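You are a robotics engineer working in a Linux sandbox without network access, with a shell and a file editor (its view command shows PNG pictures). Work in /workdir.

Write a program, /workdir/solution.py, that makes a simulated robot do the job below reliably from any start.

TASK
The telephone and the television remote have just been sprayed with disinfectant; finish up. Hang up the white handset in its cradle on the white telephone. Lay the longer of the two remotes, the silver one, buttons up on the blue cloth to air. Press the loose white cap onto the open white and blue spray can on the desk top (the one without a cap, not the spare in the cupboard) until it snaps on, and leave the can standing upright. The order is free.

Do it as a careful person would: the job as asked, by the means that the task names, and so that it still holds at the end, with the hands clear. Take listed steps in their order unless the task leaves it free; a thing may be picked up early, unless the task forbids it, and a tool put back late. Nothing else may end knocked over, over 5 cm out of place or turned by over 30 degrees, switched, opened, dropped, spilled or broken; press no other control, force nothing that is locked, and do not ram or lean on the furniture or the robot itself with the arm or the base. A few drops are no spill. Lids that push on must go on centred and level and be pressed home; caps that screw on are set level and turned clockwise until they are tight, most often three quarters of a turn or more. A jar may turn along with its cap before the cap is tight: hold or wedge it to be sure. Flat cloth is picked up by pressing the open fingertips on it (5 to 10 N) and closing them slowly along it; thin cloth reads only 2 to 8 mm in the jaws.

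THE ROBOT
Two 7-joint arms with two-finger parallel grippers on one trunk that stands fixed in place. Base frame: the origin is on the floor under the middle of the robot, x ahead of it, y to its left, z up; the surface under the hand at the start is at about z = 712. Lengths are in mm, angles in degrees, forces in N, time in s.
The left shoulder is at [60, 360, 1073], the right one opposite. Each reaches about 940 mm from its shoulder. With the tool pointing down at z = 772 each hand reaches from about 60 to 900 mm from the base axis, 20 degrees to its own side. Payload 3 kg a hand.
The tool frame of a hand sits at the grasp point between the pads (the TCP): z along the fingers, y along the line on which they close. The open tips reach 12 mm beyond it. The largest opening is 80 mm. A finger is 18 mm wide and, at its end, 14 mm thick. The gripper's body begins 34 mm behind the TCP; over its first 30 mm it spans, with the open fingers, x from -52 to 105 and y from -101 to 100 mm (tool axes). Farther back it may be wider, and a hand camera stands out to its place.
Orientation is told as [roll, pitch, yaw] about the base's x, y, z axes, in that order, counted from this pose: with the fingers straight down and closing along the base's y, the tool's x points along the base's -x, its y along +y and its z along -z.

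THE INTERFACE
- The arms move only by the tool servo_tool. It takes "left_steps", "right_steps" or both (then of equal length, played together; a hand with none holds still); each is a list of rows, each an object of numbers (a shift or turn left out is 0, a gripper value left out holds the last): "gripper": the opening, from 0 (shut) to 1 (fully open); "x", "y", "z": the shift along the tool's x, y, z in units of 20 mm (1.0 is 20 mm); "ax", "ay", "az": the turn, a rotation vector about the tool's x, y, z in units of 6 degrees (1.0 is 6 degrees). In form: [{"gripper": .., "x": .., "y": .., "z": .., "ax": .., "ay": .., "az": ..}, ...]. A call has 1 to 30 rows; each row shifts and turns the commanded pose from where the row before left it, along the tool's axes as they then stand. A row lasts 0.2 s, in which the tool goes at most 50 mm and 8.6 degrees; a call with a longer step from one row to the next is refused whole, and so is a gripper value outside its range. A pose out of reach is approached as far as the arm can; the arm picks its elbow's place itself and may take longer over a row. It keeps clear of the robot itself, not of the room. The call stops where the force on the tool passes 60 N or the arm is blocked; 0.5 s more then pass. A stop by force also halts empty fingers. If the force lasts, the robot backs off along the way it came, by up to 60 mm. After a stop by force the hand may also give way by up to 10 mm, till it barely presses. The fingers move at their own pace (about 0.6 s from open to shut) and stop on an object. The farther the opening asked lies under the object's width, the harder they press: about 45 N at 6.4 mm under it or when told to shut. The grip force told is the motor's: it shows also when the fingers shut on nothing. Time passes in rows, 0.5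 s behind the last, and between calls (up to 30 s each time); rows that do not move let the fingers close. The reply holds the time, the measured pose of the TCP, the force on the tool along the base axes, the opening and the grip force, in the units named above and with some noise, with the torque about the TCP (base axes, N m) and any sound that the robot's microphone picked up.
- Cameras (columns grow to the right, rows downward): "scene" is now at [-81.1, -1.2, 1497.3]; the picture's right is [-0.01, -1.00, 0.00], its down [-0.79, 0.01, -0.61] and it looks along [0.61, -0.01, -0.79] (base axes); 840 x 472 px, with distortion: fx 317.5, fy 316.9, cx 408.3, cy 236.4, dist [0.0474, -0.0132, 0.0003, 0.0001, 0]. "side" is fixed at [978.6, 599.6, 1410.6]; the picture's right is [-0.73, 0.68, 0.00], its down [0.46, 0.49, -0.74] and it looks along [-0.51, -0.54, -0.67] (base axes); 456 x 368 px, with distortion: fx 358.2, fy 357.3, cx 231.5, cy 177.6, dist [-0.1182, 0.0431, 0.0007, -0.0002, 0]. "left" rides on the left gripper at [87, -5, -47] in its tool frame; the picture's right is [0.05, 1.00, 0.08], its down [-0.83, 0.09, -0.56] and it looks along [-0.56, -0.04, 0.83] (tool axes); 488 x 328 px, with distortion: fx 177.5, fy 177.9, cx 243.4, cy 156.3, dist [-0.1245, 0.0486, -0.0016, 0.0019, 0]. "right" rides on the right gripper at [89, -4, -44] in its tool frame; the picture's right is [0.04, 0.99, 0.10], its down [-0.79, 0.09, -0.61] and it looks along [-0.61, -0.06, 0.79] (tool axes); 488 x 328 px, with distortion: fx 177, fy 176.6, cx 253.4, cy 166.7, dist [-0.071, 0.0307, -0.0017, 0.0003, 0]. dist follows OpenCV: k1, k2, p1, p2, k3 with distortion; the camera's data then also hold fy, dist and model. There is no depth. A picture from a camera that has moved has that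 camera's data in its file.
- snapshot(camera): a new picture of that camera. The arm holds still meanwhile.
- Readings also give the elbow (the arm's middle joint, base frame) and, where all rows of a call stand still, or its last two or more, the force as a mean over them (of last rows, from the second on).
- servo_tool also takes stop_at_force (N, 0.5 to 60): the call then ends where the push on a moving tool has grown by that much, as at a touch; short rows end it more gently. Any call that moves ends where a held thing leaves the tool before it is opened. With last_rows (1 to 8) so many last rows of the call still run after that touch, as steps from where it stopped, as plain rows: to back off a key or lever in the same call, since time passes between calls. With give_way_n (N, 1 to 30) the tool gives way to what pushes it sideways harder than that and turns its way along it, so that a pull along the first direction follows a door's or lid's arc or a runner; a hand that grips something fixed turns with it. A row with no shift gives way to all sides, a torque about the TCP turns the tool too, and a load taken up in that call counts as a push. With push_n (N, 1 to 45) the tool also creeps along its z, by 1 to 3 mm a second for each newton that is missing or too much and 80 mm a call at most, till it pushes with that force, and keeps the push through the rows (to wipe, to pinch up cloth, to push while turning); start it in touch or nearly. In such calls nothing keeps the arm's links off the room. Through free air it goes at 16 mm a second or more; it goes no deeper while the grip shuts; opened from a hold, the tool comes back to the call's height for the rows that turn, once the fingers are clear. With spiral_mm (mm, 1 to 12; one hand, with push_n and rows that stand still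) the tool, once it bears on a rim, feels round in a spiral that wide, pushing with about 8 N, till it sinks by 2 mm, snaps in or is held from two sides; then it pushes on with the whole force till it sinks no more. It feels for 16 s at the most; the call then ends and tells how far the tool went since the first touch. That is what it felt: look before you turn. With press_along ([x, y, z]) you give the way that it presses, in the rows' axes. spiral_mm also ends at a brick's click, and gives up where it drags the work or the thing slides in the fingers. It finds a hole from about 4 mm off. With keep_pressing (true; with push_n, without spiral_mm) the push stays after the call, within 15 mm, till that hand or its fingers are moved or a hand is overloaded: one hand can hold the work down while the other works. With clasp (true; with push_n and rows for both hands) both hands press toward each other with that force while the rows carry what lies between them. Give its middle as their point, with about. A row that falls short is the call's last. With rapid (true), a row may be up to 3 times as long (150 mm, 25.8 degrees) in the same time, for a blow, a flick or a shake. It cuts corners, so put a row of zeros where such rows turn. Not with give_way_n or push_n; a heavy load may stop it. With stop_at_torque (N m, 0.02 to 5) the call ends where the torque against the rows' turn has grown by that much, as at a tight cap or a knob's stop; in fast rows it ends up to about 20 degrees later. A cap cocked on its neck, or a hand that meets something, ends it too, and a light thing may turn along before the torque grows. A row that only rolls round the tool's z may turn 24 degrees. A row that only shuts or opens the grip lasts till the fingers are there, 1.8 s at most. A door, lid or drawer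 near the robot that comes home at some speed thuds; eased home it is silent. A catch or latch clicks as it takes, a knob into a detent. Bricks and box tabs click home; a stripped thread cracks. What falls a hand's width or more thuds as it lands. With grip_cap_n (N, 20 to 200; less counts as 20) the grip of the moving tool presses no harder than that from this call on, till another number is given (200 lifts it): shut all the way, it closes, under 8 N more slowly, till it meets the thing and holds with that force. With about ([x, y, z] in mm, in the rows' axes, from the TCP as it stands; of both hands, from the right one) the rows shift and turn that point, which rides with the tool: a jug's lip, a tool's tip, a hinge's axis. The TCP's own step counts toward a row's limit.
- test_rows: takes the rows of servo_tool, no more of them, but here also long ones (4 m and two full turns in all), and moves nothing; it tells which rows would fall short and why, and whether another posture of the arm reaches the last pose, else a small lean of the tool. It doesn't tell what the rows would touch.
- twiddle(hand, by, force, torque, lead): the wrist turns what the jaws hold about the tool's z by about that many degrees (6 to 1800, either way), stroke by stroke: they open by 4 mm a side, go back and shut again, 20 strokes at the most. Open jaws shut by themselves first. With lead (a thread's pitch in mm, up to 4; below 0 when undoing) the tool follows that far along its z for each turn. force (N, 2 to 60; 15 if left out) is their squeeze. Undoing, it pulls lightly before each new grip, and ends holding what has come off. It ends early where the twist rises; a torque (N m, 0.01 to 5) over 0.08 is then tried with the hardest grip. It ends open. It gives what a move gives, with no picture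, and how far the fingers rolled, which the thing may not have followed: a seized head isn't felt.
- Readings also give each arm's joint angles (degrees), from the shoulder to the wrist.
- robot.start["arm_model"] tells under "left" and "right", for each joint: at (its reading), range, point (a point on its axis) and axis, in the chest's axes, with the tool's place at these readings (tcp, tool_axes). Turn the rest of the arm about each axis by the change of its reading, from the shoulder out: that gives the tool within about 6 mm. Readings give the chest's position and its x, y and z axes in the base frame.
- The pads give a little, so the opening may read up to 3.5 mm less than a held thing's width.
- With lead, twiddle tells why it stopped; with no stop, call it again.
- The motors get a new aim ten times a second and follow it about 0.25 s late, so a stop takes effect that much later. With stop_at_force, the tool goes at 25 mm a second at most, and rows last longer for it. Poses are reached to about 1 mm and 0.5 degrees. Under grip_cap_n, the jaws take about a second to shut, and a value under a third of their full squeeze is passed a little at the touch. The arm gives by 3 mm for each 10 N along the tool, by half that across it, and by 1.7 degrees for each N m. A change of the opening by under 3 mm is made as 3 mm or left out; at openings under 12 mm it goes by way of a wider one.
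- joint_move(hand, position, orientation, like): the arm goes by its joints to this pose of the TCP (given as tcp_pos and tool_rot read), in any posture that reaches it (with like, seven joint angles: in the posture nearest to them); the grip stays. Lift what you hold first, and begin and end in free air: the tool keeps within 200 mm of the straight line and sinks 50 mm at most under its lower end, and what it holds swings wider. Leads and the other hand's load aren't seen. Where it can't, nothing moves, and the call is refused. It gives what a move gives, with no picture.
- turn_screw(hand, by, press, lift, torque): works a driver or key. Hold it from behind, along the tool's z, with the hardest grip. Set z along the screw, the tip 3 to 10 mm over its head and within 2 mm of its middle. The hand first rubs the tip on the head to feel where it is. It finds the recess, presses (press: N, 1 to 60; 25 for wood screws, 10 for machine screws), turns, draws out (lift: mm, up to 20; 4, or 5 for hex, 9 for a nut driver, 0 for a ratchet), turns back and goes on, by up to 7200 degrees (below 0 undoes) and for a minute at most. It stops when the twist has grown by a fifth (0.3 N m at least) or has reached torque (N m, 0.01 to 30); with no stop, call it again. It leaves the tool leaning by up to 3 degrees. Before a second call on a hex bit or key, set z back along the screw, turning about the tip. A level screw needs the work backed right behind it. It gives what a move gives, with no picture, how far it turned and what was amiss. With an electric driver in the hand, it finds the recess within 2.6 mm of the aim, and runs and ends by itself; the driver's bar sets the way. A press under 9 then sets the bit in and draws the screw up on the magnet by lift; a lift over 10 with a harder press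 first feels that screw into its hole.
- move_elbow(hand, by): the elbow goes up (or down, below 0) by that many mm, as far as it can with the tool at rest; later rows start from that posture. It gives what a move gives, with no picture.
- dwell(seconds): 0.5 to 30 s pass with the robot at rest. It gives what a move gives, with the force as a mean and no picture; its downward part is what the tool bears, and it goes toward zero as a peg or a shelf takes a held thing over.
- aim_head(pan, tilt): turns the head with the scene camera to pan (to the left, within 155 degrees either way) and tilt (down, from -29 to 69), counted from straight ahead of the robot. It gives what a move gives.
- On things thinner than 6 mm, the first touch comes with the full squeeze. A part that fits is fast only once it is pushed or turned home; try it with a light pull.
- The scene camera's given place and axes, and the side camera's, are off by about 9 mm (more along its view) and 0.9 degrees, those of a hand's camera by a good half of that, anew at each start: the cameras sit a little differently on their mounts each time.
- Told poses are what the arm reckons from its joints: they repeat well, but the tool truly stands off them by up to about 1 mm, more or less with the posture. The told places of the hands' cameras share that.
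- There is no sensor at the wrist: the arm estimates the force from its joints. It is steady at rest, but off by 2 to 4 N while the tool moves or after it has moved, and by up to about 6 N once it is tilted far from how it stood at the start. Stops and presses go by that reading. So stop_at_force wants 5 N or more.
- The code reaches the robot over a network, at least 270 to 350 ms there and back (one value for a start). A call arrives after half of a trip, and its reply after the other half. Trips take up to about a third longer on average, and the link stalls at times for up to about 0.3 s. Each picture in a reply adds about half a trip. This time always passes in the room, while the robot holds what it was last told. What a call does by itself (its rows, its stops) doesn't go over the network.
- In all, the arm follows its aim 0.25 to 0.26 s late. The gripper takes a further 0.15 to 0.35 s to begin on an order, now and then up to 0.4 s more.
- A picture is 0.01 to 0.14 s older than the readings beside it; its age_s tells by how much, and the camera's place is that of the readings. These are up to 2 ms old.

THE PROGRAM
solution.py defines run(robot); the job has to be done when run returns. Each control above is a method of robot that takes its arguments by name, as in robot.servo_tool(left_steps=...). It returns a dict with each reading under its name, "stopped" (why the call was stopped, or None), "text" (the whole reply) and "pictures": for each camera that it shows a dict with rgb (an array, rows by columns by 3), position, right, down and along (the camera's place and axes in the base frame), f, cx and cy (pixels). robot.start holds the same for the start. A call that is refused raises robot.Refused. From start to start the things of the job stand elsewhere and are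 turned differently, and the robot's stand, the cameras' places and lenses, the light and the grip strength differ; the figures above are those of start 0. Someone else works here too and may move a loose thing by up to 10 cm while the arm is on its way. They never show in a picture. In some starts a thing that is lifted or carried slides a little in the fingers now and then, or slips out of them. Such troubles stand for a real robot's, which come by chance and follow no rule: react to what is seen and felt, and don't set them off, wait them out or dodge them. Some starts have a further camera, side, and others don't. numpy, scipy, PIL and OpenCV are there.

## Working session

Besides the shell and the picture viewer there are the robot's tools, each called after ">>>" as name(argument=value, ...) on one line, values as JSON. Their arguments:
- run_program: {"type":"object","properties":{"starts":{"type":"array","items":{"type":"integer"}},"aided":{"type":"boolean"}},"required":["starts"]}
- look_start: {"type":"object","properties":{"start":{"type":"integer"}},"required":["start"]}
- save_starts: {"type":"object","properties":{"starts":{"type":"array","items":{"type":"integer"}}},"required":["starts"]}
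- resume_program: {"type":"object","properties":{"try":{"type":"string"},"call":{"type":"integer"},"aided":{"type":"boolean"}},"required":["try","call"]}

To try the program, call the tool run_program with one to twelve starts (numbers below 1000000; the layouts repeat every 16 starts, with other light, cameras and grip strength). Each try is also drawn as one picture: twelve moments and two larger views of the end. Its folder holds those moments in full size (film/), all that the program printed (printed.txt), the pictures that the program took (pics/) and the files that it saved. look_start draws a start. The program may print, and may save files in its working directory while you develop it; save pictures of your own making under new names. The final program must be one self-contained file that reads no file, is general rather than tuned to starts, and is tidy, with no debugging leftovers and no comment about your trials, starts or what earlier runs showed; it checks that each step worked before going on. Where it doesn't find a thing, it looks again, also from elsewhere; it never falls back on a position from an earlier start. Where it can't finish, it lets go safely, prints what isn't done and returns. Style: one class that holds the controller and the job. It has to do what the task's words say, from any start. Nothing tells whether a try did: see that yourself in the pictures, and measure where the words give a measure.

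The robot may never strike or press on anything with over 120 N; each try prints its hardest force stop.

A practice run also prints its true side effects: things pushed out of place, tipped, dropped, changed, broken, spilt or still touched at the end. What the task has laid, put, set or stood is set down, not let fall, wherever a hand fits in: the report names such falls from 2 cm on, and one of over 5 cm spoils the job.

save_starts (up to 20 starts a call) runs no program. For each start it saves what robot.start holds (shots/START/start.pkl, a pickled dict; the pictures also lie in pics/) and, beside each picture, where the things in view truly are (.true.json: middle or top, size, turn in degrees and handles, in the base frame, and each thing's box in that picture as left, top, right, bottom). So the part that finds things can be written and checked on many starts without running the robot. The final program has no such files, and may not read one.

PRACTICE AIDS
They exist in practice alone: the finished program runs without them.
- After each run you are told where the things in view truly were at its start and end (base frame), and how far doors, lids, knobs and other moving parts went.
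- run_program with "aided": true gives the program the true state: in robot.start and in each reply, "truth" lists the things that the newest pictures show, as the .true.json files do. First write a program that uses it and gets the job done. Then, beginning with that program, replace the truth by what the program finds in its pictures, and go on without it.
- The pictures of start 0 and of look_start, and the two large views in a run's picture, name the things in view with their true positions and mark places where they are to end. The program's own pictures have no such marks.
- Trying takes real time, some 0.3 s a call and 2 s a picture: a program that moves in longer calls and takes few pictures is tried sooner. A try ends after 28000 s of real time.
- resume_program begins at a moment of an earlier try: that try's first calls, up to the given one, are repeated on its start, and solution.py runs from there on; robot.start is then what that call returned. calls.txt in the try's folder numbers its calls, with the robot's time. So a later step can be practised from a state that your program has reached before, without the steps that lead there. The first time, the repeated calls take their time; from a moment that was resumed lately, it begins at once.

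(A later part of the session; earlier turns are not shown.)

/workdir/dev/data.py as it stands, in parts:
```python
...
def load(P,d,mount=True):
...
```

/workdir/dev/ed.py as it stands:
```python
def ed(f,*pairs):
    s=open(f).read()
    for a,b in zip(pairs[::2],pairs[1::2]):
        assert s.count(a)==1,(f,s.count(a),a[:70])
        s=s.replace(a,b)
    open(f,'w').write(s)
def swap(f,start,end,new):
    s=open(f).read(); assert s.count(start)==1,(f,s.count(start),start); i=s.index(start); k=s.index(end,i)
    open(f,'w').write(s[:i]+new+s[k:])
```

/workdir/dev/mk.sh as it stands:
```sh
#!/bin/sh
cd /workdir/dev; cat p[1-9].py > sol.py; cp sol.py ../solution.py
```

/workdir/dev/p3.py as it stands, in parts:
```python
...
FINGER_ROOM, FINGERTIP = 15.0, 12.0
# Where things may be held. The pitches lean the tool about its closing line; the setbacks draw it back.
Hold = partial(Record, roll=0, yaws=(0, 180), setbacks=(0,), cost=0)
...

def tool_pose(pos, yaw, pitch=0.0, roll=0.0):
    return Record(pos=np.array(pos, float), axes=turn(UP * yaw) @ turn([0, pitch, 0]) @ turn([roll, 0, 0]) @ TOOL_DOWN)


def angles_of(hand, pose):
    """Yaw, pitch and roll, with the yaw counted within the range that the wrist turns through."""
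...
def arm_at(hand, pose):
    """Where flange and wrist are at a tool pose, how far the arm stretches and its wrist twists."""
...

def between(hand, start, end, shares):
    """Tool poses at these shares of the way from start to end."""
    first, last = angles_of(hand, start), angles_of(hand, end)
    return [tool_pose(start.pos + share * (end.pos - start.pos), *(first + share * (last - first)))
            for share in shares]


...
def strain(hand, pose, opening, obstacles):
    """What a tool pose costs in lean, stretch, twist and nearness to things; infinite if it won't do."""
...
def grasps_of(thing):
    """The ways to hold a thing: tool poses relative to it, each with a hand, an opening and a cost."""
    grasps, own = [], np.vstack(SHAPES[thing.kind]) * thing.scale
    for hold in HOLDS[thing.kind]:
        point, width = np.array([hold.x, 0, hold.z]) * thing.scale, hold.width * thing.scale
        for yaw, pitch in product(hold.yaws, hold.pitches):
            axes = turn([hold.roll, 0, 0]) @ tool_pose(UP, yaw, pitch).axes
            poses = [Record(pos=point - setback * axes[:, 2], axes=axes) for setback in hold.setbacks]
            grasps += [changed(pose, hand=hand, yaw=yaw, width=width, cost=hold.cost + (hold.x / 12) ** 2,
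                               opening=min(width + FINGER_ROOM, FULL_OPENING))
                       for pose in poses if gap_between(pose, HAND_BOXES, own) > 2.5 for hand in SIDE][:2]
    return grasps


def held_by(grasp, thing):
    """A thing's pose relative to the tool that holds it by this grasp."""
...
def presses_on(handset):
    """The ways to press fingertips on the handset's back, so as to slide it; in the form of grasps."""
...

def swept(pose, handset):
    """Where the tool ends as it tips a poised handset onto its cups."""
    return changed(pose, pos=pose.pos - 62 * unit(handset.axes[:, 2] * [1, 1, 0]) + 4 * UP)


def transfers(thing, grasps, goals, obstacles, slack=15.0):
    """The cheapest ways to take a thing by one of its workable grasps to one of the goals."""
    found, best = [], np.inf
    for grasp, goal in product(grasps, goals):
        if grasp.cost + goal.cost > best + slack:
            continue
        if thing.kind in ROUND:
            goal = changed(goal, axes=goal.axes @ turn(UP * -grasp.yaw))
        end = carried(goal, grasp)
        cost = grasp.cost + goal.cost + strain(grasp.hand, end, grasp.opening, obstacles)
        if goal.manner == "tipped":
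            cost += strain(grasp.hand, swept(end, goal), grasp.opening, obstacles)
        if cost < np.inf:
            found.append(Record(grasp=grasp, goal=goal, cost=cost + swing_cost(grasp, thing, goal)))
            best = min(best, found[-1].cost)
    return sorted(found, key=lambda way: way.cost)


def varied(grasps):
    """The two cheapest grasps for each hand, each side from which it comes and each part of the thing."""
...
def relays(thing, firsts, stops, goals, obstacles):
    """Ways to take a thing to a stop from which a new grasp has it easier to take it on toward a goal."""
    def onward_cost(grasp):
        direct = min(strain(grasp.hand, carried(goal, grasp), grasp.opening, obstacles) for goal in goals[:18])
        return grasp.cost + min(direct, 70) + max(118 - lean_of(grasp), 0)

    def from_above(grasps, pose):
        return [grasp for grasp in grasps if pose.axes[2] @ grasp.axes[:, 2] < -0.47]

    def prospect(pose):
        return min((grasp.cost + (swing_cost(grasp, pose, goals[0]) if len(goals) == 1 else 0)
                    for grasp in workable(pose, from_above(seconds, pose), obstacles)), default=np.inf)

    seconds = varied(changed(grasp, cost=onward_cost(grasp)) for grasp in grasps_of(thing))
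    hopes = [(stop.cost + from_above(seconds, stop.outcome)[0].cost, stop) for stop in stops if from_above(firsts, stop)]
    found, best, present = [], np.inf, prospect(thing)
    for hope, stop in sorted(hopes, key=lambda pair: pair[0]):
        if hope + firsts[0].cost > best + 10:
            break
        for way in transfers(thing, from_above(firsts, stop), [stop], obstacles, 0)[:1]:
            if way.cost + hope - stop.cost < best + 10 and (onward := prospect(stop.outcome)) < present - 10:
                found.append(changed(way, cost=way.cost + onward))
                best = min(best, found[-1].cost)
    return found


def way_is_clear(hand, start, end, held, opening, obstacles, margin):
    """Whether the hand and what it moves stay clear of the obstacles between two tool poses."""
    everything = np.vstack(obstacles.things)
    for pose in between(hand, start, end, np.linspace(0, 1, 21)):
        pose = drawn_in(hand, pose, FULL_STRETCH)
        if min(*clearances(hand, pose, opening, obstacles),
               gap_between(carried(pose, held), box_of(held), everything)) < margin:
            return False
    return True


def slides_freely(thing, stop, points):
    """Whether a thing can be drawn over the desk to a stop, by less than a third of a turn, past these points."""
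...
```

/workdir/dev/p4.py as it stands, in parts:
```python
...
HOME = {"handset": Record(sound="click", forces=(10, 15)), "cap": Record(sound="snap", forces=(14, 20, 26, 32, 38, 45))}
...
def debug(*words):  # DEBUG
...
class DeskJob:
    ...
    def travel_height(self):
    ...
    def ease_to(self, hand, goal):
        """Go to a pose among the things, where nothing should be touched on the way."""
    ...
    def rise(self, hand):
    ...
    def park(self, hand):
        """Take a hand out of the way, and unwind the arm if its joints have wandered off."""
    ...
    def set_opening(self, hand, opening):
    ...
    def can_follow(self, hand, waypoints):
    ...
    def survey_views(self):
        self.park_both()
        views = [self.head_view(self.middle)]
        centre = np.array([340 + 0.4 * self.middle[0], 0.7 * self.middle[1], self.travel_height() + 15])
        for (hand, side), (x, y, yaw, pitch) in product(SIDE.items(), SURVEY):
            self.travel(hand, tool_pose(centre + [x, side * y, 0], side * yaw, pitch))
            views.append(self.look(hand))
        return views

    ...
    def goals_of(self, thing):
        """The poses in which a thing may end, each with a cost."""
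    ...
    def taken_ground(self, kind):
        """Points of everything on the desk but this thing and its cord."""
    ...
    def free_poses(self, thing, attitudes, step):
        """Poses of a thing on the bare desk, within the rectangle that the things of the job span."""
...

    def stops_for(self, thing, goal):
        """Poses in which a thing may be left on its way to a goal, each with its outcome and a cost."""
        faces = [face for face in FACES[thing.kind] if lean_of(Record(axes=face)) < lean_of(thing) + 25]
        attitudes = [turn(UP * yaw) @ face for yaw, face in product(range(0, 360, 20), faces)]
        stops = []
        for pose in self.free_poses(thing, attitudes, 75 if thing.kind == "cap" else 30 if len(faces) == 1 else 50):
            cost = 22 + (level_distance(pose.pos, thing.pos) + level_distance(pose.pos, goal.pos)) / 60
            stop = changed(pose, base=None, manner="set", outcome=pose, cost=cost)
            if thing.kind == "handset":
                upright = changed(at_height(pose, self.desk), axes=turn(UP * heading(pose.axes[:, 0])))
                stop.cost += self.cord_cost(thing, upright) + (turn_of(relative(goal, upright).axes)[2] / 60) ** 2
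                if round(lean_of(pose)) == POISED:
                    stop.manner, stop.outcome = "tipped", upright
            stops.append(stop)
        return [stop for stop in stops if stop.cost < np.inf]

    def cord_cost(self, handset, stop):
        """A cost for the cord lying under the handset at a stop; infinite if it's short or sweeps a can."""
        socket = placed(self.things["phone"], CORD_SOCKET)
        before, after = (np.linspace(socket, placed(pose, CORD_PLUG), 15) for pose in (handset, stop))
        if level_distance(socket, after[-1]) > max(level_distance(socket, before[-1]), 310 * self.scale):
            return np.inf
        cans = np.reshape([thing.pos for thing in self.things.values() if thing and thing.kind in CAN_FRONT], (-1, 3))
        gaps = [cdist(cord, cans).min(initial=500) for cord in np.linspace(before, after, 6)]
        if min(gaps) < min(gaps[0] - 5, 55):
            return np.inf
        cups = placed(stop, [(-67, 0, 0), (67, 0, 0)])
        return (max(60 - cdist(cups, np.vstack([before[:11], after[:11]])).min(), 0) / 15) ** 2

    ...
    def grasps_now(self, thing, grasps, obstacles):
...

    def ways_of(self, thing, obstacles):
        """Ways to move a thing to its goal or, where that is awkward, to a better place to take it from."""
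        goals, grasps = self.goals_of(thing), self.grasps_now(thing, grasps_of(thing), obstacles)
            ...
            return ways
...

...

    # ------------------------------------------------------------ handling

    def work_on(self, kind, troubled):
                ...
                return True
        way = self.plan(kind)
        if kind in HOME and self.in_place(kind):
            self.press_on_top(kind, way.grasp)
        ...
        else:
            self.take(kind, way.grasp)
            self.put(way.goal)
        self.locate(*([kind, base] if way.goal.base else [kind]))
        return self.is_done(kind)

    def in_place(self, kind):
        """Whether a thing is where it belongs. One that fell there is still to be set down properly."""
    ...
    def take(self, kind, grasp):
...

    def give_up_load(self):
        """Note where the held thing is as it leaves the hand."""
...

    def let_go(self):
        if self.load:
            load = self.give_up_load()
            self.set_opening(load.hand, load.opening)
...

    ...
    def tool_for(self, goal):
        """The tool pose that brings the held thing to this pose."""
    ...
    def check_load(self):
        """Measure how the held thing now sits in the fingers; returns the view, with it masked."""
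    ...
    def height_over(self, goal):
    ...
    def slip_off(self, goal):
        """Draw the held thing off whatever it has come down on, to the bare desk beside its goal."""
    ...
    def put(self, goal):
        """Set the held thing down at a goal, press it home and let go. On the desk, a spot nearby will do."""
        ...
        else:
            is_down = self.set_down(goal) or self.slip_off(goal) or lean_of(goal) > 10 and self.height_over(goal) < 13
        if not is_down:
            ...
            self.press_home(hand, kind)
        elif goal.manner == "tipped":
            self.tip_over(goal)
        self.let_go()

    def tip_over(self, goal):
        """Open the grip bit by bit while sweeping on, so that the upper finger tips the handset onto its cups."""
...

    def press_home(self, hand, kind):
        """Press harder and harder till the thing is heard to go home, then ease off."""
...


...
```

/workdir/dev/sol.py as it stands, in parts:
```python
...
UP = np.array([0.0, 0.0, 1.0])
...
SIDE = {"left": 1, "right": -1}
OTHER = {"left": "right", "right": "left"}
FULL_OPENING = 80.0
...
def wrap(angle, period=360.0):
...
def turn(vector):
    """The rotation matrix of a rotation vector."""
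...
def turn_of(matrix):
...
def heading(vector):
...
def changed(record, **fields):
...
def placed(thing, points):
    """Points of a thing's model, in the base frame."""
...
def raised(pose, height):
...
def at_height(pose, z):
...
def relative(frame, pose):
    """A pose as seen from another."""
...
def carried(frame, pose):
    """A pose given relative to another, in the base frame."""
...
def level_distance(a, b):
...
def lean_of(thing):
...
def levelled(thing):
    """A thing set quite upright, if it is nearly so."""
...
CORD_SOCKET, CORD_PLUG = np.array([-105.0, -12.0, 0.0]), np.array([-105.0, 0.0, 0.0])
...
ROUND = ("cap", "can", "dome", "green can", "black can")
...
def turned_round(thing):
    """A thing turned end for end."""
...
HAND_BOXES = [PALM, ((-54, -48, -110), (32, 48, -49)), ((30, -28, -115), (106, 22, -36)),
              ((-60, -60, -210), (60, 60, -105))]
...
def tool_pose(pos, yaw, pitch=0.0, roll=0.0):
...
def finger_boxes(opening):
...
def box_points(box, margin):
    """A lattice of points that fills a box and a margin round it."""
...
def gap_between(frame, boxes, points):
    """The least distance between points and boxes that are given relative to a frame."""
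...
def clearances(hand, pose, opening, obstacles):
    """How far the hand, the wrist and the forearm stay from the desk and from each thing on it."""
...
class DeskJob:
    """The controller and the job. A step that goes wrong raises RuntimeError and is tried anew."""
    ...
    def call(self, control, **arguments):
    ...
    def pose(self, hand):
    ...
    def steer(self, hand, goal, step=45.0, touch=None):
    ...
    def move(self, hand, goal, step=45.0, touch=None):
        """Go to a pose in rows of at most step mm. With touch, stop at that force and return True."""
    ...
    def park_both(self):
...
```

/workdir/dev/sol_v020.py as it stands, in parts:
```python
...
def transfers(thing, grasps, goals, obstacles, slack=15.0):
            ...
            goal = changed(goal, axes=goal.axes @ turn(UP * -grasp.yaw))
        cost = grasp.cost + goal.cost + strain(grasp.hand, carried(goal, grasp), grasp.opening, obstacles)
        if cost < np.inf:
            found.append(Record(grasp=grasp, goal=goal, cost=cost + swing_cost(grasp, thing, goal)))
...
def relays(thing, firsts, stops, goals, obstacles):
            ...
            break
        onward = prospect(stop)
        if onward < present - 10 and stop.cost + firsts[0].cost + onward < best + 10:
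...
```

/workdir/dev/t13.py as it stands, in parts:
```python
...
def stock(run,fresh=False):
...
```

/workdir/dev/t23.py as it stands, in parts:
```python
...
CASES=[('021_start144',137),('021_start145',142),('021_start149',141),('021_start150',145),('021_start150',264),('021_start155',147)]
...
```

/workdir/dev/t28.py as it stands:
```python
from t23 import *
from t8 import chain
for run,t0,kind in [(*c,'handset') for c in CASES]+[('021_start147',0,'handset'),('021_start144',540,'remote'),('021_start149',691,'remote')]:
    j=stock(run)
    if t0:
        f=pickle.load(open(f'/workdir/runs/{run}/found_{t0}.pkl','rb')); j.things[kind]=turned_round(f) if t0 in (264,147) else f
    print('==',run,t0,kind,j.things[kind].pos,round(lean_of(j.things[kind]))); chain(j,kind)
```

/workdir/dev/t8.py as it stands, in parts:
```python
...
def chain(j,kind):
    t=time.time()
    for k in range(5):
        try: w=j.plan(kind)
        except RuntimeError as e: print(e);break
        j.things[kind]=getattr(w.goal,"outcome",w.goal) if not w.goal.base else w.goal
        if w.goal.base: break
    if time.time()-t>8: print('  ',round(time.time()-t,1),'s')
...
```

View /workdir/dev/v.png

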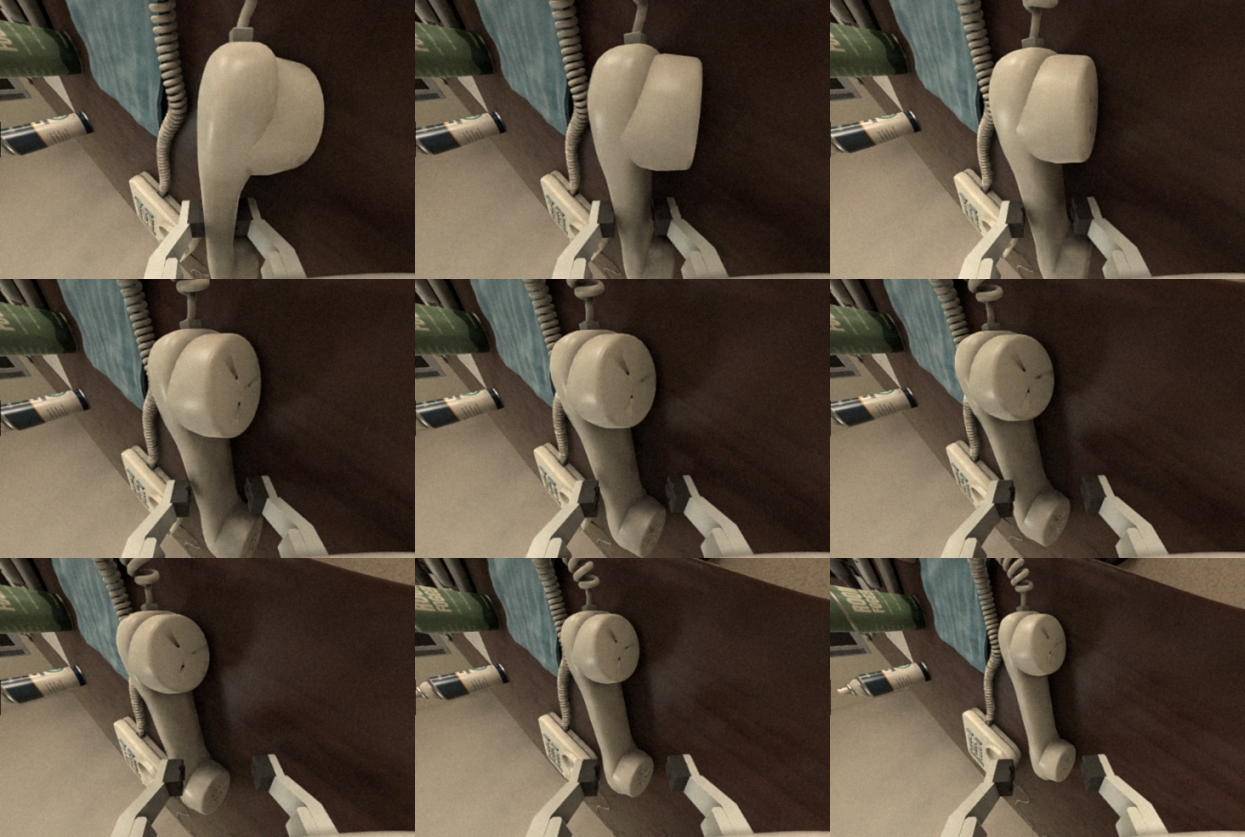

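```bash
cd /workdir/dev && cat > h5.py <<'E'
import sys; sys.path.insert(0,'/workdir/dev')
import importlib, sol; importlib.reload(sol)
from sol import *
def run(robot):
    j=DeskJob(robot); j.desk=713; j.scale=1.0; j.park_both()
    def grasp(x,z,roll,yaw,pitch,sb):
        axes=turn([roll,0,0])@tool_pose(UP,yaw,pitch).axes
        return Record(pos=np.array([x,0,z])-sb*axes[:,2],axes=axes)
    back=lambda p,d:changed(p,pos=p.pos-d*p.axes[:,2])
    thing=Record(pos=np.array([520,60,960.]),axes=turn([45,0,0]))
    for (ax,ayaw,ap),Bs in [((-28,0,0),[(38,180,0),(38,180,-15),(38,180,-28),(38,0,30),(66,180,0)]),((-28,0,-15),[(38,180,0),(38,180,-15),(15,180,-20)]),((-28,180,30),[(38,0,30),(38,180,-15),(38,180,0),(15,0,30)])]:
        A=grasp(ax,32,-90,ayaw,ap,7); j.move('left',carried(thing,A))
        for bx,byaw,bp in Bs:
            B=grasp(bx,31,0,byaw,bp,4); P=carried(thing,B)
            gap=gap_between(A,HAND_BOXES+finger_boxes(36),np.vstack([B.pos+box_points(b,0)@B.axes.T for b in HAND_BOXES+finger_boxes(55)]))
            try:
                j.move('right',back(P,200)); j.steer('right',back(P,40),step=20); j.steer('right',P,step=4,touch=8)
                print((ax,ayaw,ap),(bx,byaw,bp),'gap',round(gap,1),'miss',relative(P,j.pose('right')).pos.round(1),j.now['right_force'],np.round(j.now['right_joint angles']))
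                j.move('right',back(P,200))
            except RuntimeError as e: print((ax,ayaw,ap),(bx,byaw,bp),e)
        print(np.round(j.now['left_joint angles']))
E
cp h5.py ../solution.py
```

```text
(no output)
```

>>> run_program(starts=[144], aided=true)

```text
start 144: the program ran to its end; ended at 227 s after 101 calls; force stops 0; side effects: tv remote lies mostly off the cloth; picture: runs/029_start144/film.png
truly, at the start (base frame, mm): telephone handset middle [572.0, 95.0, 733.0], turned -55.0 degrees; telephone cradle top [665.0, 323.0, 744.0], turned -91.0 degrees; television remote middle [349.0, -193.0, 723.0], turned 175.0 degrees; blue screen cloth middle [379.0, 176.0, 715.0], its own corners [[455.0, 250.0, 716.0], [309.0, 252.0, 715.0], [307.0, 107.0, 715.0], [451.0, 105.0, 715.0]], 100% lying open; disinfectant spray can middle [635.0, -61.0, 792.0], turned -64.0 degrees; disinfectant spray button middle [635.0, -61.0, 881.0], slid to -0.0 (shut 0.0, open 2.0); green fogger cap middle [439.0, 17.0, 838.0], turned -122.0 degrees; order sheet middle [575.0, -309.0, 712.0], its own corners [[675.0, -175.0, 712.0], [471.0, -179.0, 712.0], [475.0, -443.0, 712.0], [680.0, -439.0, 712.0]], 100% lying open; black cleaner cap middle [424.0, -404.0, 869.0], turned 174.0 degrees; telephone redial key middle [615.0, 261.0, 746.0], slid to -0.0 (shut 0.0, open 2.0); television remote last channel button middle [406.0, -198.0, 735.0], slid to -0.0 (shut 0.0, open 1.0); telephone flash key middle [615.0, 231.0, 746.0], slid to -0.0 (shut 0.0, open 2.0); green fogger can middle [439.0, 17.0, 774.0], turned -122.0 degrees; telephone star key middle [642.0, 265.0, 746.0], slid to -0.0 (shut 0.0, open 2.0); coiled handset cord middle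 [471.0, 164.0, 723.0]; telephone number zero key middle [641.0, 246.0, 746.0], slid to -0.0 (shut 0.0, open 2.0)
truly, at the end (base frame, mm): telephone handset middle [572.0, 95.0, 733.0], turned -55.0 degrees; telephone cradle top [665.0, 323.0, 744.0], turned -91.0 degrees; television remote middle [349.0, -193.0, 723.0], turned 175.0 degrees; blue screen cloth middle [379.0, 176.0, 715.0], its own corners [[455.0, 250.0, 716.0], [309.0, 252.0, 715.0], [307.0, 107.0, 715.0], [451.0, 105.0, 715.0]], 100% lying open; disinfectant spray can middle [635.0, -61.0, 792.0], turned -64.0 degrees; green fogger cap middle [439.0, 17.0, 838.0], turned -122.0 degrees; disinfectant spray button middle [635.0, -61.0, 881.0], slid to -0.0 (shut 0.0, open 2.0); green fogger can middle [439.0, 17.0, 774.0], turned -122.0 degrees; coiled handset cord middle [471.0, 164.0, 723.0]; white spray cap middle [326.0, 40.0, 734.0], turned 179.0 degrees; stereo remote next track button middle [348.0, -47.0, 732.0], slid to -0.0 (shut 0.0, open 1.0); stereo remote middle [367.0, -57.0, 721.0], turned 179.0 degrees; stereo remote back button middle [348.0, -66.0, 732.0], slid to -0.0 (shut 0.0, open 1.0); stereo remote stop button middle [329.0, -47.0, 732.0], slid to -0.0 (shut 0.0, open 1.0); stereo remote play button middle [329.0, -66.0, 732.0], slid to -0.0 (shut 0.0, open 1.0); stereo remote power button middle [308.0, -56.0, 732.0], slid to -0.0 (shut 0.0, open 1.0)
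truly, parts that move: disinfectant spray button slides from 0 (shut) to 2 (open) mm: -0 at the start, -0 to -0 on the way, -0 at the end; telephone redial key slides from 0 (shut) to 2 (open) mm: -0 at the start, -0 to -0 on the way, -0 at the end; television remote last channel button slides from 0 (shut) to 1 (open) mm: -0 at the start, -0 to -0 on the way, -0 at the end; telephone flash key slides from 0 (shut) to 2 (open) mm: -0 at the start, -0 to -0 on the way, -0 at the end; telephone star key slides from 0 (shut) to 2 (open) mm: -0 at the start, -0 to -0 on the way, -0 at the end; telephone number zero key slides from 0 (shut) to 2 (open) mm: -0 at the start, -0 to -0 on the way, -0 at the end; television remote number zero button slides from 0 (shut) to 1 (open) mm: -0 at the start, -0 to -0 on the way, -0 at the end; card case lid turns from 0 (shut) to 115 (open) degrees: -0 at the start, -0 to -0 on the way, -0 at the end
(-28, 0, 0) (38, 180, 0) gap 0.0 miss [ 0.1 -0.7  0.6] [-0.8, -3.0, 0.3] [ 143.  -45. -106.  125.   -7.   18. -152.]
(-28, 0, 0) (38, 180, -15) gap 0.6 miss [ 0.3  0.4 -0.2] [-2.0, -2.8, 1.4] [ 144.  -54. -105.  114.   -7.   40. -155.]
(-28, 0, 0) (38, 180, -28) gap 10.4 miss [0.2 1.  0.7] [-0.5, -2.9, 0.6] [ 149.  -60. -106.  103.   -6.   58. -157.]
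(-28, 0, 0) (38, 0, 30) the right hand did not get where it was sent
(-28, 0, 0) (66, 180, 0) gap 8.9 miss [-0.1  0.6 -0.1] [-1.2, -1.4, 1.1] [ 138.  -84.  -93.  114.  -66.   43. -117.]
[ 30.   0.  -1. 137.  70.  41. -26.]
(-28, 0, -15) (38, 180, 0) gap 2.0 miss [ 0.7 -0.2  0.6] [-0.7, -2.6, 0.3] [ 137.  -82.  -93.  119.  -68.   41. -114.]
(-28, 0, -15) (38, 180, -15) gap 16.9 miss [0.4 0.5 0.8] [0.8, -2.3, -0.1] [ 140.  -84.  -92.  111.  -48.   53. -129.]
(-28, 0, -15) (15, 180, -20) gap 0.0 miss [-1.   0.4 -0.3] [0.1, -1.5, 1.3] [ 140.  -82.  -92.  112.  -43.   55. -132.]
[ 34.  -2.   3. 141.  92.  24. -40.]
(-28, 180, 30) (38, 0, 30) the right hand did not get where it was sent
(-28, 180, 30) (38, 180, -15) gap 16.3 miss [-0.1  1.  -0.1] [-0.3, -1.3, 1.9] [ 140.  -83.  -92.  111.  -48.   53. -130.]
(-28, 180, 30) (38, 180, 0) gap 11.6 miss [ 0.3 -0.   0.2] [-1.1, -2.0, 1.8] [ 137.  -76.  -96.  120.  -62.   35. -116.]
(-28, 180, 30) (15, 0, 30) gap 7.5 miss [-0.   0.1  0.4] [0.2, -2.7, 0.5] [ 145.  -67. -100.  106.  -15.   59.   30.]
[ -52.   27.   82.  131. -162.    3.   11.]
```

```bash
cd /workdir/dev && python - <<'E'
from ed import *
swap('p3.py','# Where things may be held.','def tool_pose','''# Where things may be held. The roll turns the tool round the thing's length, the pitches lean it about its closing
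# line, and the setbacks draw it back.
Hold = partial(Record, roll=0, yaws=(0, 180), setbacks=(0,), cost=0)
HOLDS = {
    "handset": [Hold(x=x, z=31, width=38 + (x / 27) ** 4, pitches=(0, 10, 18, 25, 32), setbacks=(0, 6))
                for x in (0, -15, 15, -28, 28, -38, 38)]
    + [Hold(x=x, z=31, width=width, roll=roll, pitches=(-15, 0, 15, 30), setbacks=(3, 7), cost=10)
       for x in (-27, 27) for roll, width in ((0, 39), (90, 21.5), (-90, 21.5), (180, 39))],
    "remote": [Hold(x=x, z=15, width=46.5, pitches=(0, 10, 20, 30)) for x in (0, -15, 15, -30, 30, -55, 55, -75, 75)],
    "cap": [Hold(x=0, z=24, width=53.5, yaws=range(0, 360, 20), pitches=range(-180, 180, 12), setbacks=(2, 6, 10))],
}


''')
swap('p3.py','def swept(','def transfers','')
ed('p3.py','''        end = carried(goal, grasp)
        cost = grasp.cost + goal.cost + strain(grasp.hand, end, grasp.opening, obstacles)
        if goal.manner == "tipped":
            cost += strain(grasp.hand, swept(end, goal), grasp.opening, obstacles)
''','''        cost = grasp.cost + goal.cost + strain(grasp.hand, carried(goal, grasp), grasp.opening, obstacles)
''',
'''def between(hand''','''def backed_off(pose):
    return changed(pose, pos=pose.pos - 130 * pose.axes[:, 2])


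def between(hand''',
'''changed(pose, hand=hand, yaw=yaw, width=width, cost=hold.cost + (hold.x / 12) ** 2,
                               opening=min(width + FINGER_ROOM, FULL_OPENING))''',
'''changed(pose, hand=hand, yaw=yaw, roll=hold.roll, cost=hold.cost + (hold.x / 12) ** 2,
                               width=width, opening=min(width + FINGER_ROOM, FULL_OPENING))''',
'''from_above(seconds, stop.outcome)[0].cost''','''from_above(seconds, stop)[0].cost''',
'''prospect(stop.outcome)''','''prospect(stop)''',
'''    found, best, present = [], np.inf, prospect(thing)
''','''    present = prospect(thing) if thing.pos[2] < obstacles.desk + 100 else np.inf
    found, best = [], np.inf
''',
'''def way_is_clear(''','''def handovers(handset, grasps, point, obstacles):
    """Ways to hold a tumbled handset out at a point, for the other hand to take it a quarter turn nearer its back."""
    boxes, found = HAND_BOXES + finger_boxes(60), []
    hand_points = np.vstack([box_points(box, 0) for box in boxes])
    for grasp, taker in product(grasps, grasps_of(handset)):
        if (taker.hand == grasp.hand or abs(grasp.roll) - abs(taker.roll) != 90 or taker.pos[0] * grasp.pos[0] > 0
                or gap_between(grasp, boxes, taker.pos + hand_points @ taker.axes.T) < 9):
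            continue
        halfway = turn([-taker.roll - wrap(grasp.roll - taker.roll) / 2, 0, 0])
        for yaw in range(0, 360, 30):
            meeting = changed(handset, pos=point, axes=turn(UP * yaw) @ halfway, manner="handed", taker=taker)
            if SIDE[grasp.hand] * meeting.axes[1] @ (taker.axes[:, 2] - grasp.axes[:, 2]) > 1.1:
                meeting.cost = 30 + taker.cost + strain(taker.hand, carried(meeting, taker), taker.opening, obstacles)
                found += transfers(handset, [grasp], [meeting], obstacles)
    return found


def way_is_clear(''')
swap('p4.py','    def tip_over(','    def press_home','')
swap('p4.py','    def stops_for(','    def cord_cost','''    def stops_for(self, thing, goal):
        """Poses in which a thing may be left on its way to a goal, each with a cost. A slanting cap lies down."""
        pitches = (0, 108, -108) if thing.kind == "cap" and lean_of(thing) > 83 else (0,)
        attitudes = [turn(UP * yaw) @ turn([0, pitch, 0]) for yaw, pitch in product(range(0, 360, 20), pitches)]
        stops = []
        for pose in self.free_poses(thing, attitudes, 75 if thing.kind == "cap" else 30):
            cost = 22 + (level_distance(pose.pos, thing.pos) + level_distance(pose.pos, goal.pos)) / 60
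            if thing.kind == "handset":
                cost += self.cord_cost(thing, pose) + (turn_of(relative(goal, pose).axes)[2] / 60) ** 2
            stops.append(changed(pose, base=None, manner="set", cost=cost))
        return [stop for stop in stops if stop.cost < np.inf]

''')
swap('p4.py','    def ways_of(','    # ------------------------------------------------------------ handling','''    def ways_of(self, thing, grasps, obstacles):
        """Ways to move a thing to its goal or, where that is awkward, to a better place to take it from."""
        goals = self.goals_of(thing)
        ways = transfers(thing, grasps, goals, obstacles)
        if ways and ways[0].cost < 30:
            return ways
        stops = self.stops_for(thing, goals[0])
        if thing.kind == "handset":
            root = placed(self.things["phone"], np.linspace(CORD_SOCKET, CORD_SOCKET - [100, 0, 0], 5))
            meeting = np.array([np.clip(root[-1, 0], 500, 620), 110, self.travel_height() - 20])
            ways += handovers(thing, grasps, meeting, obstacles)
            if lean_of(thing) < 10 and thing.pos[2] < self.desk + 12:
                taken = np.vstack([self.taken_ground(thing.kind), root])
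                slides = [changed(stop, manner="slid") for stop in stops if slides_freely(thing, stop, taken)]
                short = [stop for stop in slides
                         if level_distance(stop.pos, thing.pos) < 220 and stop.axes[:, 0] @ thing.axes[:, 0] > 0.4]
                ways += relays(thing, self.grasps_now(thing, presses_on(thing), obstacles), short, goals, obstacles)
                stops = slides + [changed(stop, cost=stop.cost + 20) for stop in stops]
        return ways + relays(thing, grasps if thing.kind in ROUND else varied(grasps), stops, goals, obstacles)

    def can_go(self, thing, way, obstacles):
        """Whether the arms can follow a way to move a thing."""
        grasp, goal = way.grasp, way.goal
        start, end = carried(thing, grasp), carried(goal, grasp)
        high = [at_height(pose, self.travel_height()) for pose in (start, end)]
        if goal.manner == "slid":
            return (way_is_clear(grasp.hand, start, end, held_by(grasp, thing), grasp.opening, obstacles, 2)
                    and self.can_follow(grasp.hand, [high[0], start, end, high[1]]))
        if goal.manner == "handed":
            taking = carried(goal, goal.taker)
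            return (self.can_follow(goal.taker.hand, [backed_off(taking), taking])
                    and self.can_follow(grasp.hand, [high[0], start, high[0], end, backed_off(end)]))
        return self.can_follow(grasp.hand, [high[0], start, *high, end])

    def plan(self, kind, held_grasp=None):
        """The cheapest way to move a thing, from where it lies or from the grasp by which it is held."""
        thing, obstacles = levelled(self.things[kind]), self.obstacles(kind)
        grasps = [held_grasp] if held_grasp else self.grasps_now(thing, grasps_of(thing), obstacles)
        for way in sorted(self.ways_of(thing, grasps, obstacles), key=lambda way: way.cost)[:60]:
            debug("plan", kind, "-", way.grasp.hand, way.goal.manner, "cost", round(way.cost), "at", way.grasp.pos.round(), way.grasp.width and round(way.grasp.width), *(angles_of(way.grasp.hand, carried(pose, way.grasp)).round() for pose in (thing, way.goal)), "to", way.goal.pos.round(), round(heading(way.goal.axes[:, 0])), round(lean_of(way.goal)), getattr(way.goal, "base", None), *(round(arm_at(way.grasp.hand, carried(pose, way.grasp)).stretch) for pose in (thing, way.goal)))
            if self.can_go(thing, way, obstacles):
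                self.tried.append(carried(thing, way.grasp))
                return way
        raise RuntimeError(f"neither hand has a free way to move the {kind}")

''')
ed('p4.py','''        elif goal.manner == "tipped":
            self.tip_over(goal)
''','',
''' or self.slip_off(goal) or lean_of(goal) > 10 and self.height_over(goal) < 13''',''' or self.slip_off(goal)''',
'''        way = self.plan(kind)
        if kind in HOME''','''        self.park_both()
        way = self.plan(kind)
        if kind in HOME''',
'''            self.take(kind, way.grasp)
            self.put(way.goal)
''','''            self.take(kind, way.grasp)
            while way.goal.manner == "handed":
                self.hand_over(way.goal)
                way = self.plan(kind, way.goal.taker)
            self.put(way.goal)
''',
'''    def give_up_load(self):''','''    def hand_over(self, meeting):
        """Hold the handset out and have the other hand take it; whichever hand ends up empty backs off."""
        giver, grasp = self.load.hand, meeting.taker
        self.move(giver, raised(self.pose(giver), 30), step=8)
        self.rise(giver)
        self.move(giver, self.tool_for(meeting), step=25)
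        self.set_opening(grasp.hand, grasp.opening)
        self.move(grasp.hand, backed_off(carried(meeting, grasp)))
        try:
            self.check_load()
            thing = self.things[meeting.kind] = carried(self.pose(giver), self.load.held)
            self.ease_to(grasp.hand, carried(thing, grasp))
            self.set_opening(grasp.hand, 0)
            debug("handed", self.now["t"], self.opening(grasp.hand), round(grasp.width, 1), self.now[f"{grasp.hand}_force"])
            if abs(self.opening(grasp.hand) - grasp.width) > 6:
                raise RuntimeError(f"the {grasp.hand} hand did not get hold of the {thing.kind}")
            self.load = Record(hand=grasp.hand, opening=grasp.opening, held=held_by(grasp, thing), origin=None)
        finally:
            empty = OTHER[self.load.hand] if self.load else grasp.hand
            self.set_opening(empty, 60)
            self.move(empty, backed_off(self.pose(empty)), step=10)
            self.park(empty)

    def give_up_load(self):''',
'''        if self.load:
            self.put(self.load.origin)''','''        if self.load and self.load.origin:
            self.put(self.load.origin)''')
ed('t8.py','''    for k in range(5):
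        try: w=j.plan(kind)''','''    held=None
    for k in range(5):
        try: w=j.plan(kind,held)''','''        j.things[kind]=getattr(w.goal,"outcome",w.goal) if not w.goal.base else w.goal
        if w.goal.base: break''','''        j.things[kind]=w.goal; held=w.goal.taker if w.goal.manner=='handed' else None
        if not held and w.goal.base: break''')
E
grep -n "108\|lean_of(thing)" p4.bak | head; cd .. && sh dev/mk.sh && cd dev && time python t28.py 2>&1 | cut -c1-200
```

```text
331:        if thing.kind == "cap" and 45 < lean_of(thing) < 135:
391:        faces, step = ([turn([0, pitch, 0]) for pitch in (0, 108, -108)], 75) if thing.kind == "cap" else ([thing.axes], 30)
432:        if thing.kind == "handset" and lean_of(thing) < 10:
486:        debug("in place?", self.now["t"], kind, off.round(1), round(lean_of(thing), 1), self.gone_home, getattr(thing, "buttons_up", None))
487:        return np.hypot(*off[:2]) < (35 if kind == "remote" else 6) and abs(off[2]) < 5 and lean_of(thing) < 5
== 021_start144 137 handset [560.   96.3 740.1] 87
left handed cost 90 at [29. -7. 31.] 21 [-113.  -18.   -3.] [-49. -11. -46.] to [500. 110. 943.] 120 45 None 475 441
right set cost 60 at [-28.   0.  31.] 39 [-36.  22.  50.] [120.  32.   0.] to [590.  80. 713.] -60 0 None 408 653
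left set cost 5 at [ 0.  0. 31.] 38 [-60.   0.   0.] [-1.  0.  0.] to [664. 324. 746.] -1 0 phone 526 525
== 021_start145 142 handset [764.5 107.2 730.4] 179
neither hand has a free way to move the handset
== 021_start149 141 handset [567.5 203.1 732.2] 3
left set cost 7 at [ 0.  0. 31.] 37 [12.  0.  0.] [5. 0. 0.] to [619. 306. 731.] 5 0 phone 455 485
== 021_start150 145 handset [834.1  89.4 780. ] 0
left set cost 15 at [-31.   0.  34.] 43 [-171.   18.    0.] [-182.   18.    0.] to [907. 280. 815.] -2 0 phone 659 675
== 021_start150 264 handset [868.  187.8 818.3] 1
left set cost 11 at [-16.   0.  34.] 42 [-181.   25.    0.] [-182.   25.    0.] to [907. 280. 815.] -2 0 phone 648 671
== 021_start155 147 handset [849.5 -68.2 761.5] 179
neither hand has a free way to move the handset
== 021_start147 0 handset [ 764.7 -153.4  739.6] 89
neither hand has a free way to move the handset
== 021_start144 540 remote [369.7  34.9 713.8] 0
left set cost 77 at [-75.   0.  15.] 46 [36.  0.  0.] [-75.   0.   0.] to [381. 176. 718.] -75 0 cloth 383 269
   8.1 s
== 021_start149 691 remote [338.3  -3.3 712.8] 7
right set cost 43 at [-54.   0.  15.] 46 [239.  15.   5.] [111.  20.   0.] to [352. 134. 705.] -69 0 cloth 308 589
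real	0m32.504s
user	0m32.119s
sys	0m0.407s
```

```bash
cd /workdir/dev && sed -n 388,402p p4.bak && cat > t29.py <<'E'
from t23 import *
from collections import Counter
def why(grasp,thing,obstacles):
    pose=carried(thing,grasp); a=arm_at(grasp.hand,pose)
    if 180-lean_of(pose)>62: return 'lean'
    if a.stretch>FULL_STRETCH: return 'stretch'
    if a.twist>152: return 'twist'
    g=clearances(grasp.hand,pose,grasp.opening,obstacles)
    if g[0]<5: return 'desk'
    if g.min()<5: return 'thing'
    return 'ok'
if __name__=='__main__':
  for run,t0,kind in [(*c,'handset') for c in (CASES[1],CASES[5])]+[('021_start147',0,'handset')]:
    j=stock(run)
    if t0:
        f=pickle.load(open(f'/workdir/runs/{run}/found_{t0}.pkl','rb')); j.things[kind]=turned_round(f) if t0 in (264,147) else f
    t=j.things[kind]; ob=j.obstacles(kind); print('==',run,t.pos,heading(t.axes[:,0]),t.axes[:,2])
    G=grasps_of(t); boxes=HAND_BOXES+finger_boxes(60); hp=np.vstack([box_points(b,0) for b in boxes])
    print(Counter(why(g,t,ob) for g in G))
    for g in G:
        if why(g,t,ob)=='ok':
            T=[k for k in G if k.hand!=g.hand and abs(g.roll)-abs(k.roll)==90 and k.pos[0]*g.pos[0]<=0]
            gaps=sorted(round(gap_between(g,boxes,k.pos+hp@k.axes.T)) for k in T)[::-1][:6]
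            print(g.hand,g.pos.round(),g.yaw,g.axes[:,2].round(1),gaps,len(handovers(t,[g],np.array([500,110,j.travel_height()-20]),ob)))
E
python t29.py 2>&1 | cut -c1-220
```

```text
    def stops_for(self, thing, goal):
        """Poses in which a thing may be left on its way to a goal, each with a cost."""
        faces, step = ([turn([0, pitch, 0]) for pitch in (0, 108, -108)], 75) if thing.kind == "cap" else ([thing.axes], 30)
        stops = self.free_poses(thing, [turn(UP * yaw) @ face for yaw, face in product(range(0, 360, 20), faces)], step)
        for stop in stops:
            stop.cost = 22 + (level_distance(stop.pos, thing.pos) + level_distance(stop.pos, goal.pos)) / 60
            if thing.kind == "handset":
                askew = np.linalg.norm(turn_of(relative(goal, stop).axes))
                stop.cost += self.cord_cost(thing, stop) + (askew / 60) ** 2
        return [stop for stop in stops if stop.cost < np.inf]

    def cord_cost(self, handset, stop):
        """A cost for the cord lying under the handset at a stop; infinite if it's short or sweeps a can."""
        socket = placed(self.things["phone"], CORD_SOCKET)
== 021_start145 [764.5 107.2 730.4] -83.65628243469318 [ 0.  0. -1.]
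Counter({'lean': 212, 'stretch': 9, 'ok': 4, 'twist': 3})
left [-26.  -0.  27.] 0 [0. 0. 1.] [0, 0, 0, 0, 0, 0] 0
left [-26.  -0.  27.] 0 [-0.3  0.   1. ] [0, 0, 0, 0, 0, 0] 0
left [-28.  -0.  24.] 180 [0.3 0.  1. ] [0, 0, 0, 0, 0, 0] 0
left [26. -0. 27.] 0 [0. 0. 1.] [0, 0, 0, 0, 0, 0] 0
== 021_start155 [849.5 -68.2 761.5] -117.17900616551228 [-0. -0. -1.]
Counter({'lean': 212, 'stretch': 12})
== 021_start147 [ 764.7 -153.4  739.6] -14.81998385816588 [-0.3 -1.   0. ]
Counter({'lean': 208, 'stretch': 12, 'ok': 5, 'thing': 3})
right [-27.   3.  31.] 0 [ 0. -1. -0.] [8, 6, 1, 0, 0, 0] 0
right [-27.   3.  31.] 0 [-0.3 -1.  -0. ] [0, 0, 0, 0, 0, 0] 0
right [-27.   3.  31.] 180 [ 0. -1. -0.] [0, 0, 0, 0, 0, 0] 0
right [27.  3. 31.] 0 [ 0. -1. -0.] [0, 0, 0, 0, 0, 0] 0
right [27.  3. 31.] 180 [ 0. -1. -0.] [8, 6, 1, 0, 0, 0] 0
```

```bash
cd /workdir/dev && python - <<'E'
from ed import *
ed('p3.py','''    + [Hold(x=x, z=31, width=width, roll=roll, pitches=(-15, 0, 15, 30), setbacks=(3, 7), cost=10)
       for x in (-27, 27) for roll, width in ((0, 39), (90, 21.5), (-90, 21.5), (180, 39))],''',
'''    + [Hold(x=side * x, z=31, width=width, roll=roll, pitches=(-26, -13, 0, 15, 30), setbacks=(3, 7), cost=10)
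       for side in (1, -1) for roll, x, width in ((0, 38, 42), (90, 28, 21.5), (-90, 28, 21.5), (180, 38, 42))],''')
ed('p4.py','''        pitches = (0, 108, -108) if thing.kind == "cap" and lean_of(thing) > 83 else (0,)
        attitudes = [turn(UP * yaw) @ turn([0, pitch, 0]) for yaw, pitch in product(range(0, 360, 20), pitches)]
''','''        yaws = heading(thing.axes[:, 0]) + np.arange(0, 360, 20)
        pitches = (0, 108, -108) if thing.kind == "cap" else (0,)
        attitudes = [turn(UP * yaw) @ turn([0, pitch, 0]) for yaw, pitch in product(yaws, pitches)]
''')
E
cd .. && sh dev/mk.sh && cd dev && python t29.py 2>&1 | cut -c1-220;  python t28.py 2>&1 | cut -c1-200
```

```text
== 021_start145 [764.5 107.2 730.4] -83.65628243469318 [ 0.  0. -1.]
Counter({'lean': 216, 'stretch': 9, 'ok': 4, 'twist': 3})
left [37. -0. 27.] 0 [0. 0. 1.] [0, 0, 0, 0, 0, 0] 0
left [-37.  -0.  27.] 0 [0. 0. 1.] [0, 0, 0, 0, 0, 0] 0
left [-36.  -0.  27.] 0 [-0.3  0.   1. ] [0, 0, 0, 0, 0, 0] 0
left [-39.  -0.  24.] 180 [0.3 0.  1. ] [3, 3, 2, 2, 1, 1] 0
== 021_start155 [849.5 -68.2 761.5] -117.17900616551228 [-0. -0. -1.]
Counter({'lean': 216, 'stretch': 19, 'twist': 1})
== 021_start147 [ 764.7 -153.4  739.6] -14.81998385816588 [-0.3 -1.   0. ]
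Counter({'lean': 216, 'stretch': 11, 'ok': 6, 'thing': 3})
right [28.  3. 31.] 0 [ 0. -1. -0.] [0, 0, 0, 0, 0, 0] 0
right [29.  3. 31.] 180 [-0.2 -1.  -0. ] [23, 14, 9, 8, 7, 7] 5
right [28.  3. 31.] 180 [ 0. -1. -0.] [8, 8, 7, 6, 2, 1] 0
right [-28.   3.  31.] 0 [ 0. -1. -0.] [8, 8, 7, 6, 2, 1] 0
right [-28.   3.  31.] 0 [-0.3 -1.  -0. ] [0, 0, 0, 0, 0, 0] 0
right [-28.   3.  31.] 180 [ 0. -1. -0.] [0, 0, 0, 0, 0, 0] 0
== 021_start144 137 handset [560.   96.3 740.1] 87
left handed cost 90 at [29. -3. 31.] 21 [-113.  -16.   -3.] [-51.  -9. -46.] to [500. 110. 943.] 120 45 None 474 445
right set cost 60 at [-28.   0.  31.] 39 [-36.  22.  50.] [120.  32.   0.] to [590.  80. 713.] -60 0 None 408 653
left set cost 5 at [ 0.  0. 31.] 38 [-60.   0.   0.] [-1.  0.  0.] to [664. 324. 746.] -1 0 phone 526 525
== 021_start145 142 handset [764.5 107.2 730.4] 179
neither hand has a free way to move the handset
== 021_start149 141 handset [567.5 203.1 732.2] 3
left set cost 7 at [ 0.  0. 31.] 37 [12.  0.  0.] [5. 0. 0.] to [619. 306. 731.] 5 0 phone 455 485
== 021_start150 145 handset [834.1  89.4 780. ] 0
left set cost 15 at [-31.   0.  34.] 43 [-171.   18.    0.] [-182.   18.    0.] to [907. 280. 815.] -2 0 phone 659 675
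== 021_start150 264 handset [868.  187.8 818.3] 1
left set cost 11 at [-16.   0.  34.] 42 [-181.   25.    0.] [-182.   25.    0.] to [907. 280. 815.] -2 0 phone 648 671
== 021_start155 147 handset [849.5 -68.2 761.5] 179
neither hand has a free way to move the handset
== 021_start147 0 handset [ 764.7 -153.4  739.6] 89
right handed cost 107 at [29.  3. 31.] 22 [165. -13.   1.] [51. -9. 46.] to [500. 110. 947.] -120 45 None 710 528
left set cost 40 at [-40.   0.  34.] 42 [-139.  -18.   48.] [  1. -26.  -0.] to [668. 324. 746.] 1 0 phone 297 426
== 021_start144 540 remote [369.7  34.9 713.8] 0
left set cost 77 at [-75.   0.  15.] 46 [36.  0.  0.] [-75.   0.   0.] to [381. 176. 718.] -75 0 cloth 383 269
== 021_start149 691 remote [338.3  -3.3 712.8] 7
right set cost 43 at [-54.   0.  15.] 46 [239.  15.   5.] [111.  20.   0.] to [352. 134. 705.] -69 0 cloth 308 589
```

```bash
cd /workdir/dev && cat > h5.py <<'E'
import sys; sys.path.insert(0,'/workdir/dev')
import importlib, sol; importlib.reload(sol)
from sol import *
def run(robot):
    j=DeskJob(robot); j.desk=713; j.scale=1.0; j.park_both()
    def grasp(x,z,roll,yaw,pitch,sb):
        axes=turn([roll,0,0])@tool_pose(UP,yaw,pitch).axes
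        return Record(pos=np.array([x,0,z])-sb*axes[:,2],axes=axes)
    thing=Record(pos=np.array([520,60,960.]),axes=turn([45,0,0]))
    j.set_opening('left',21); j.set_opening('right',56); once=1
    for ayaw,ap in [(0,0),(0,-13),(180,0),(180,15)]:
        A=grasp(-24,31,-90,ayaw,ap,3); j.move('left',carried(thing,A)); out=[]
        for byaw,bp in [(180,0),(180,-13),(180,-26),(0,0),(0,15),(0,30)]:
            for bx in range(0,100,6):
                P=carried(thing,grasp(bx,31,0,byaw,bp,3))
                if j.can_follow('right',[backed_off(P),P]): break
            boxes=HAND_BOXES+finger_boxes(60); hp=np.vstack([box_points(b,0) for b in boxes])
            mine=next((x for x in range(0,200,3) for B in [grasp(x,31,0,byaw,bp,3)] if gap_between(A,boxes,B.pos+hp@B.axes.T)>2),None)
            out.append((byaw,bp,bx+24,mine+24))
        print((ayaw,ap),out)
    P=carried(thing,grasp(38,31,0,180,-13,3)); j.move('left',carried(thing,grasp(-24,31,-90,0,-13,3))); j.move('right',backed_off(P)); j.move('right',P,step=10)
    j.call('aim_head',pan=6,tilt=40); robot.snapshot(camera='scene'); robot.snapshot(camera='left'); robot.snapshot(camera='right')
E
cp h5.py ../solution.py
```

```text
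(no output)
```

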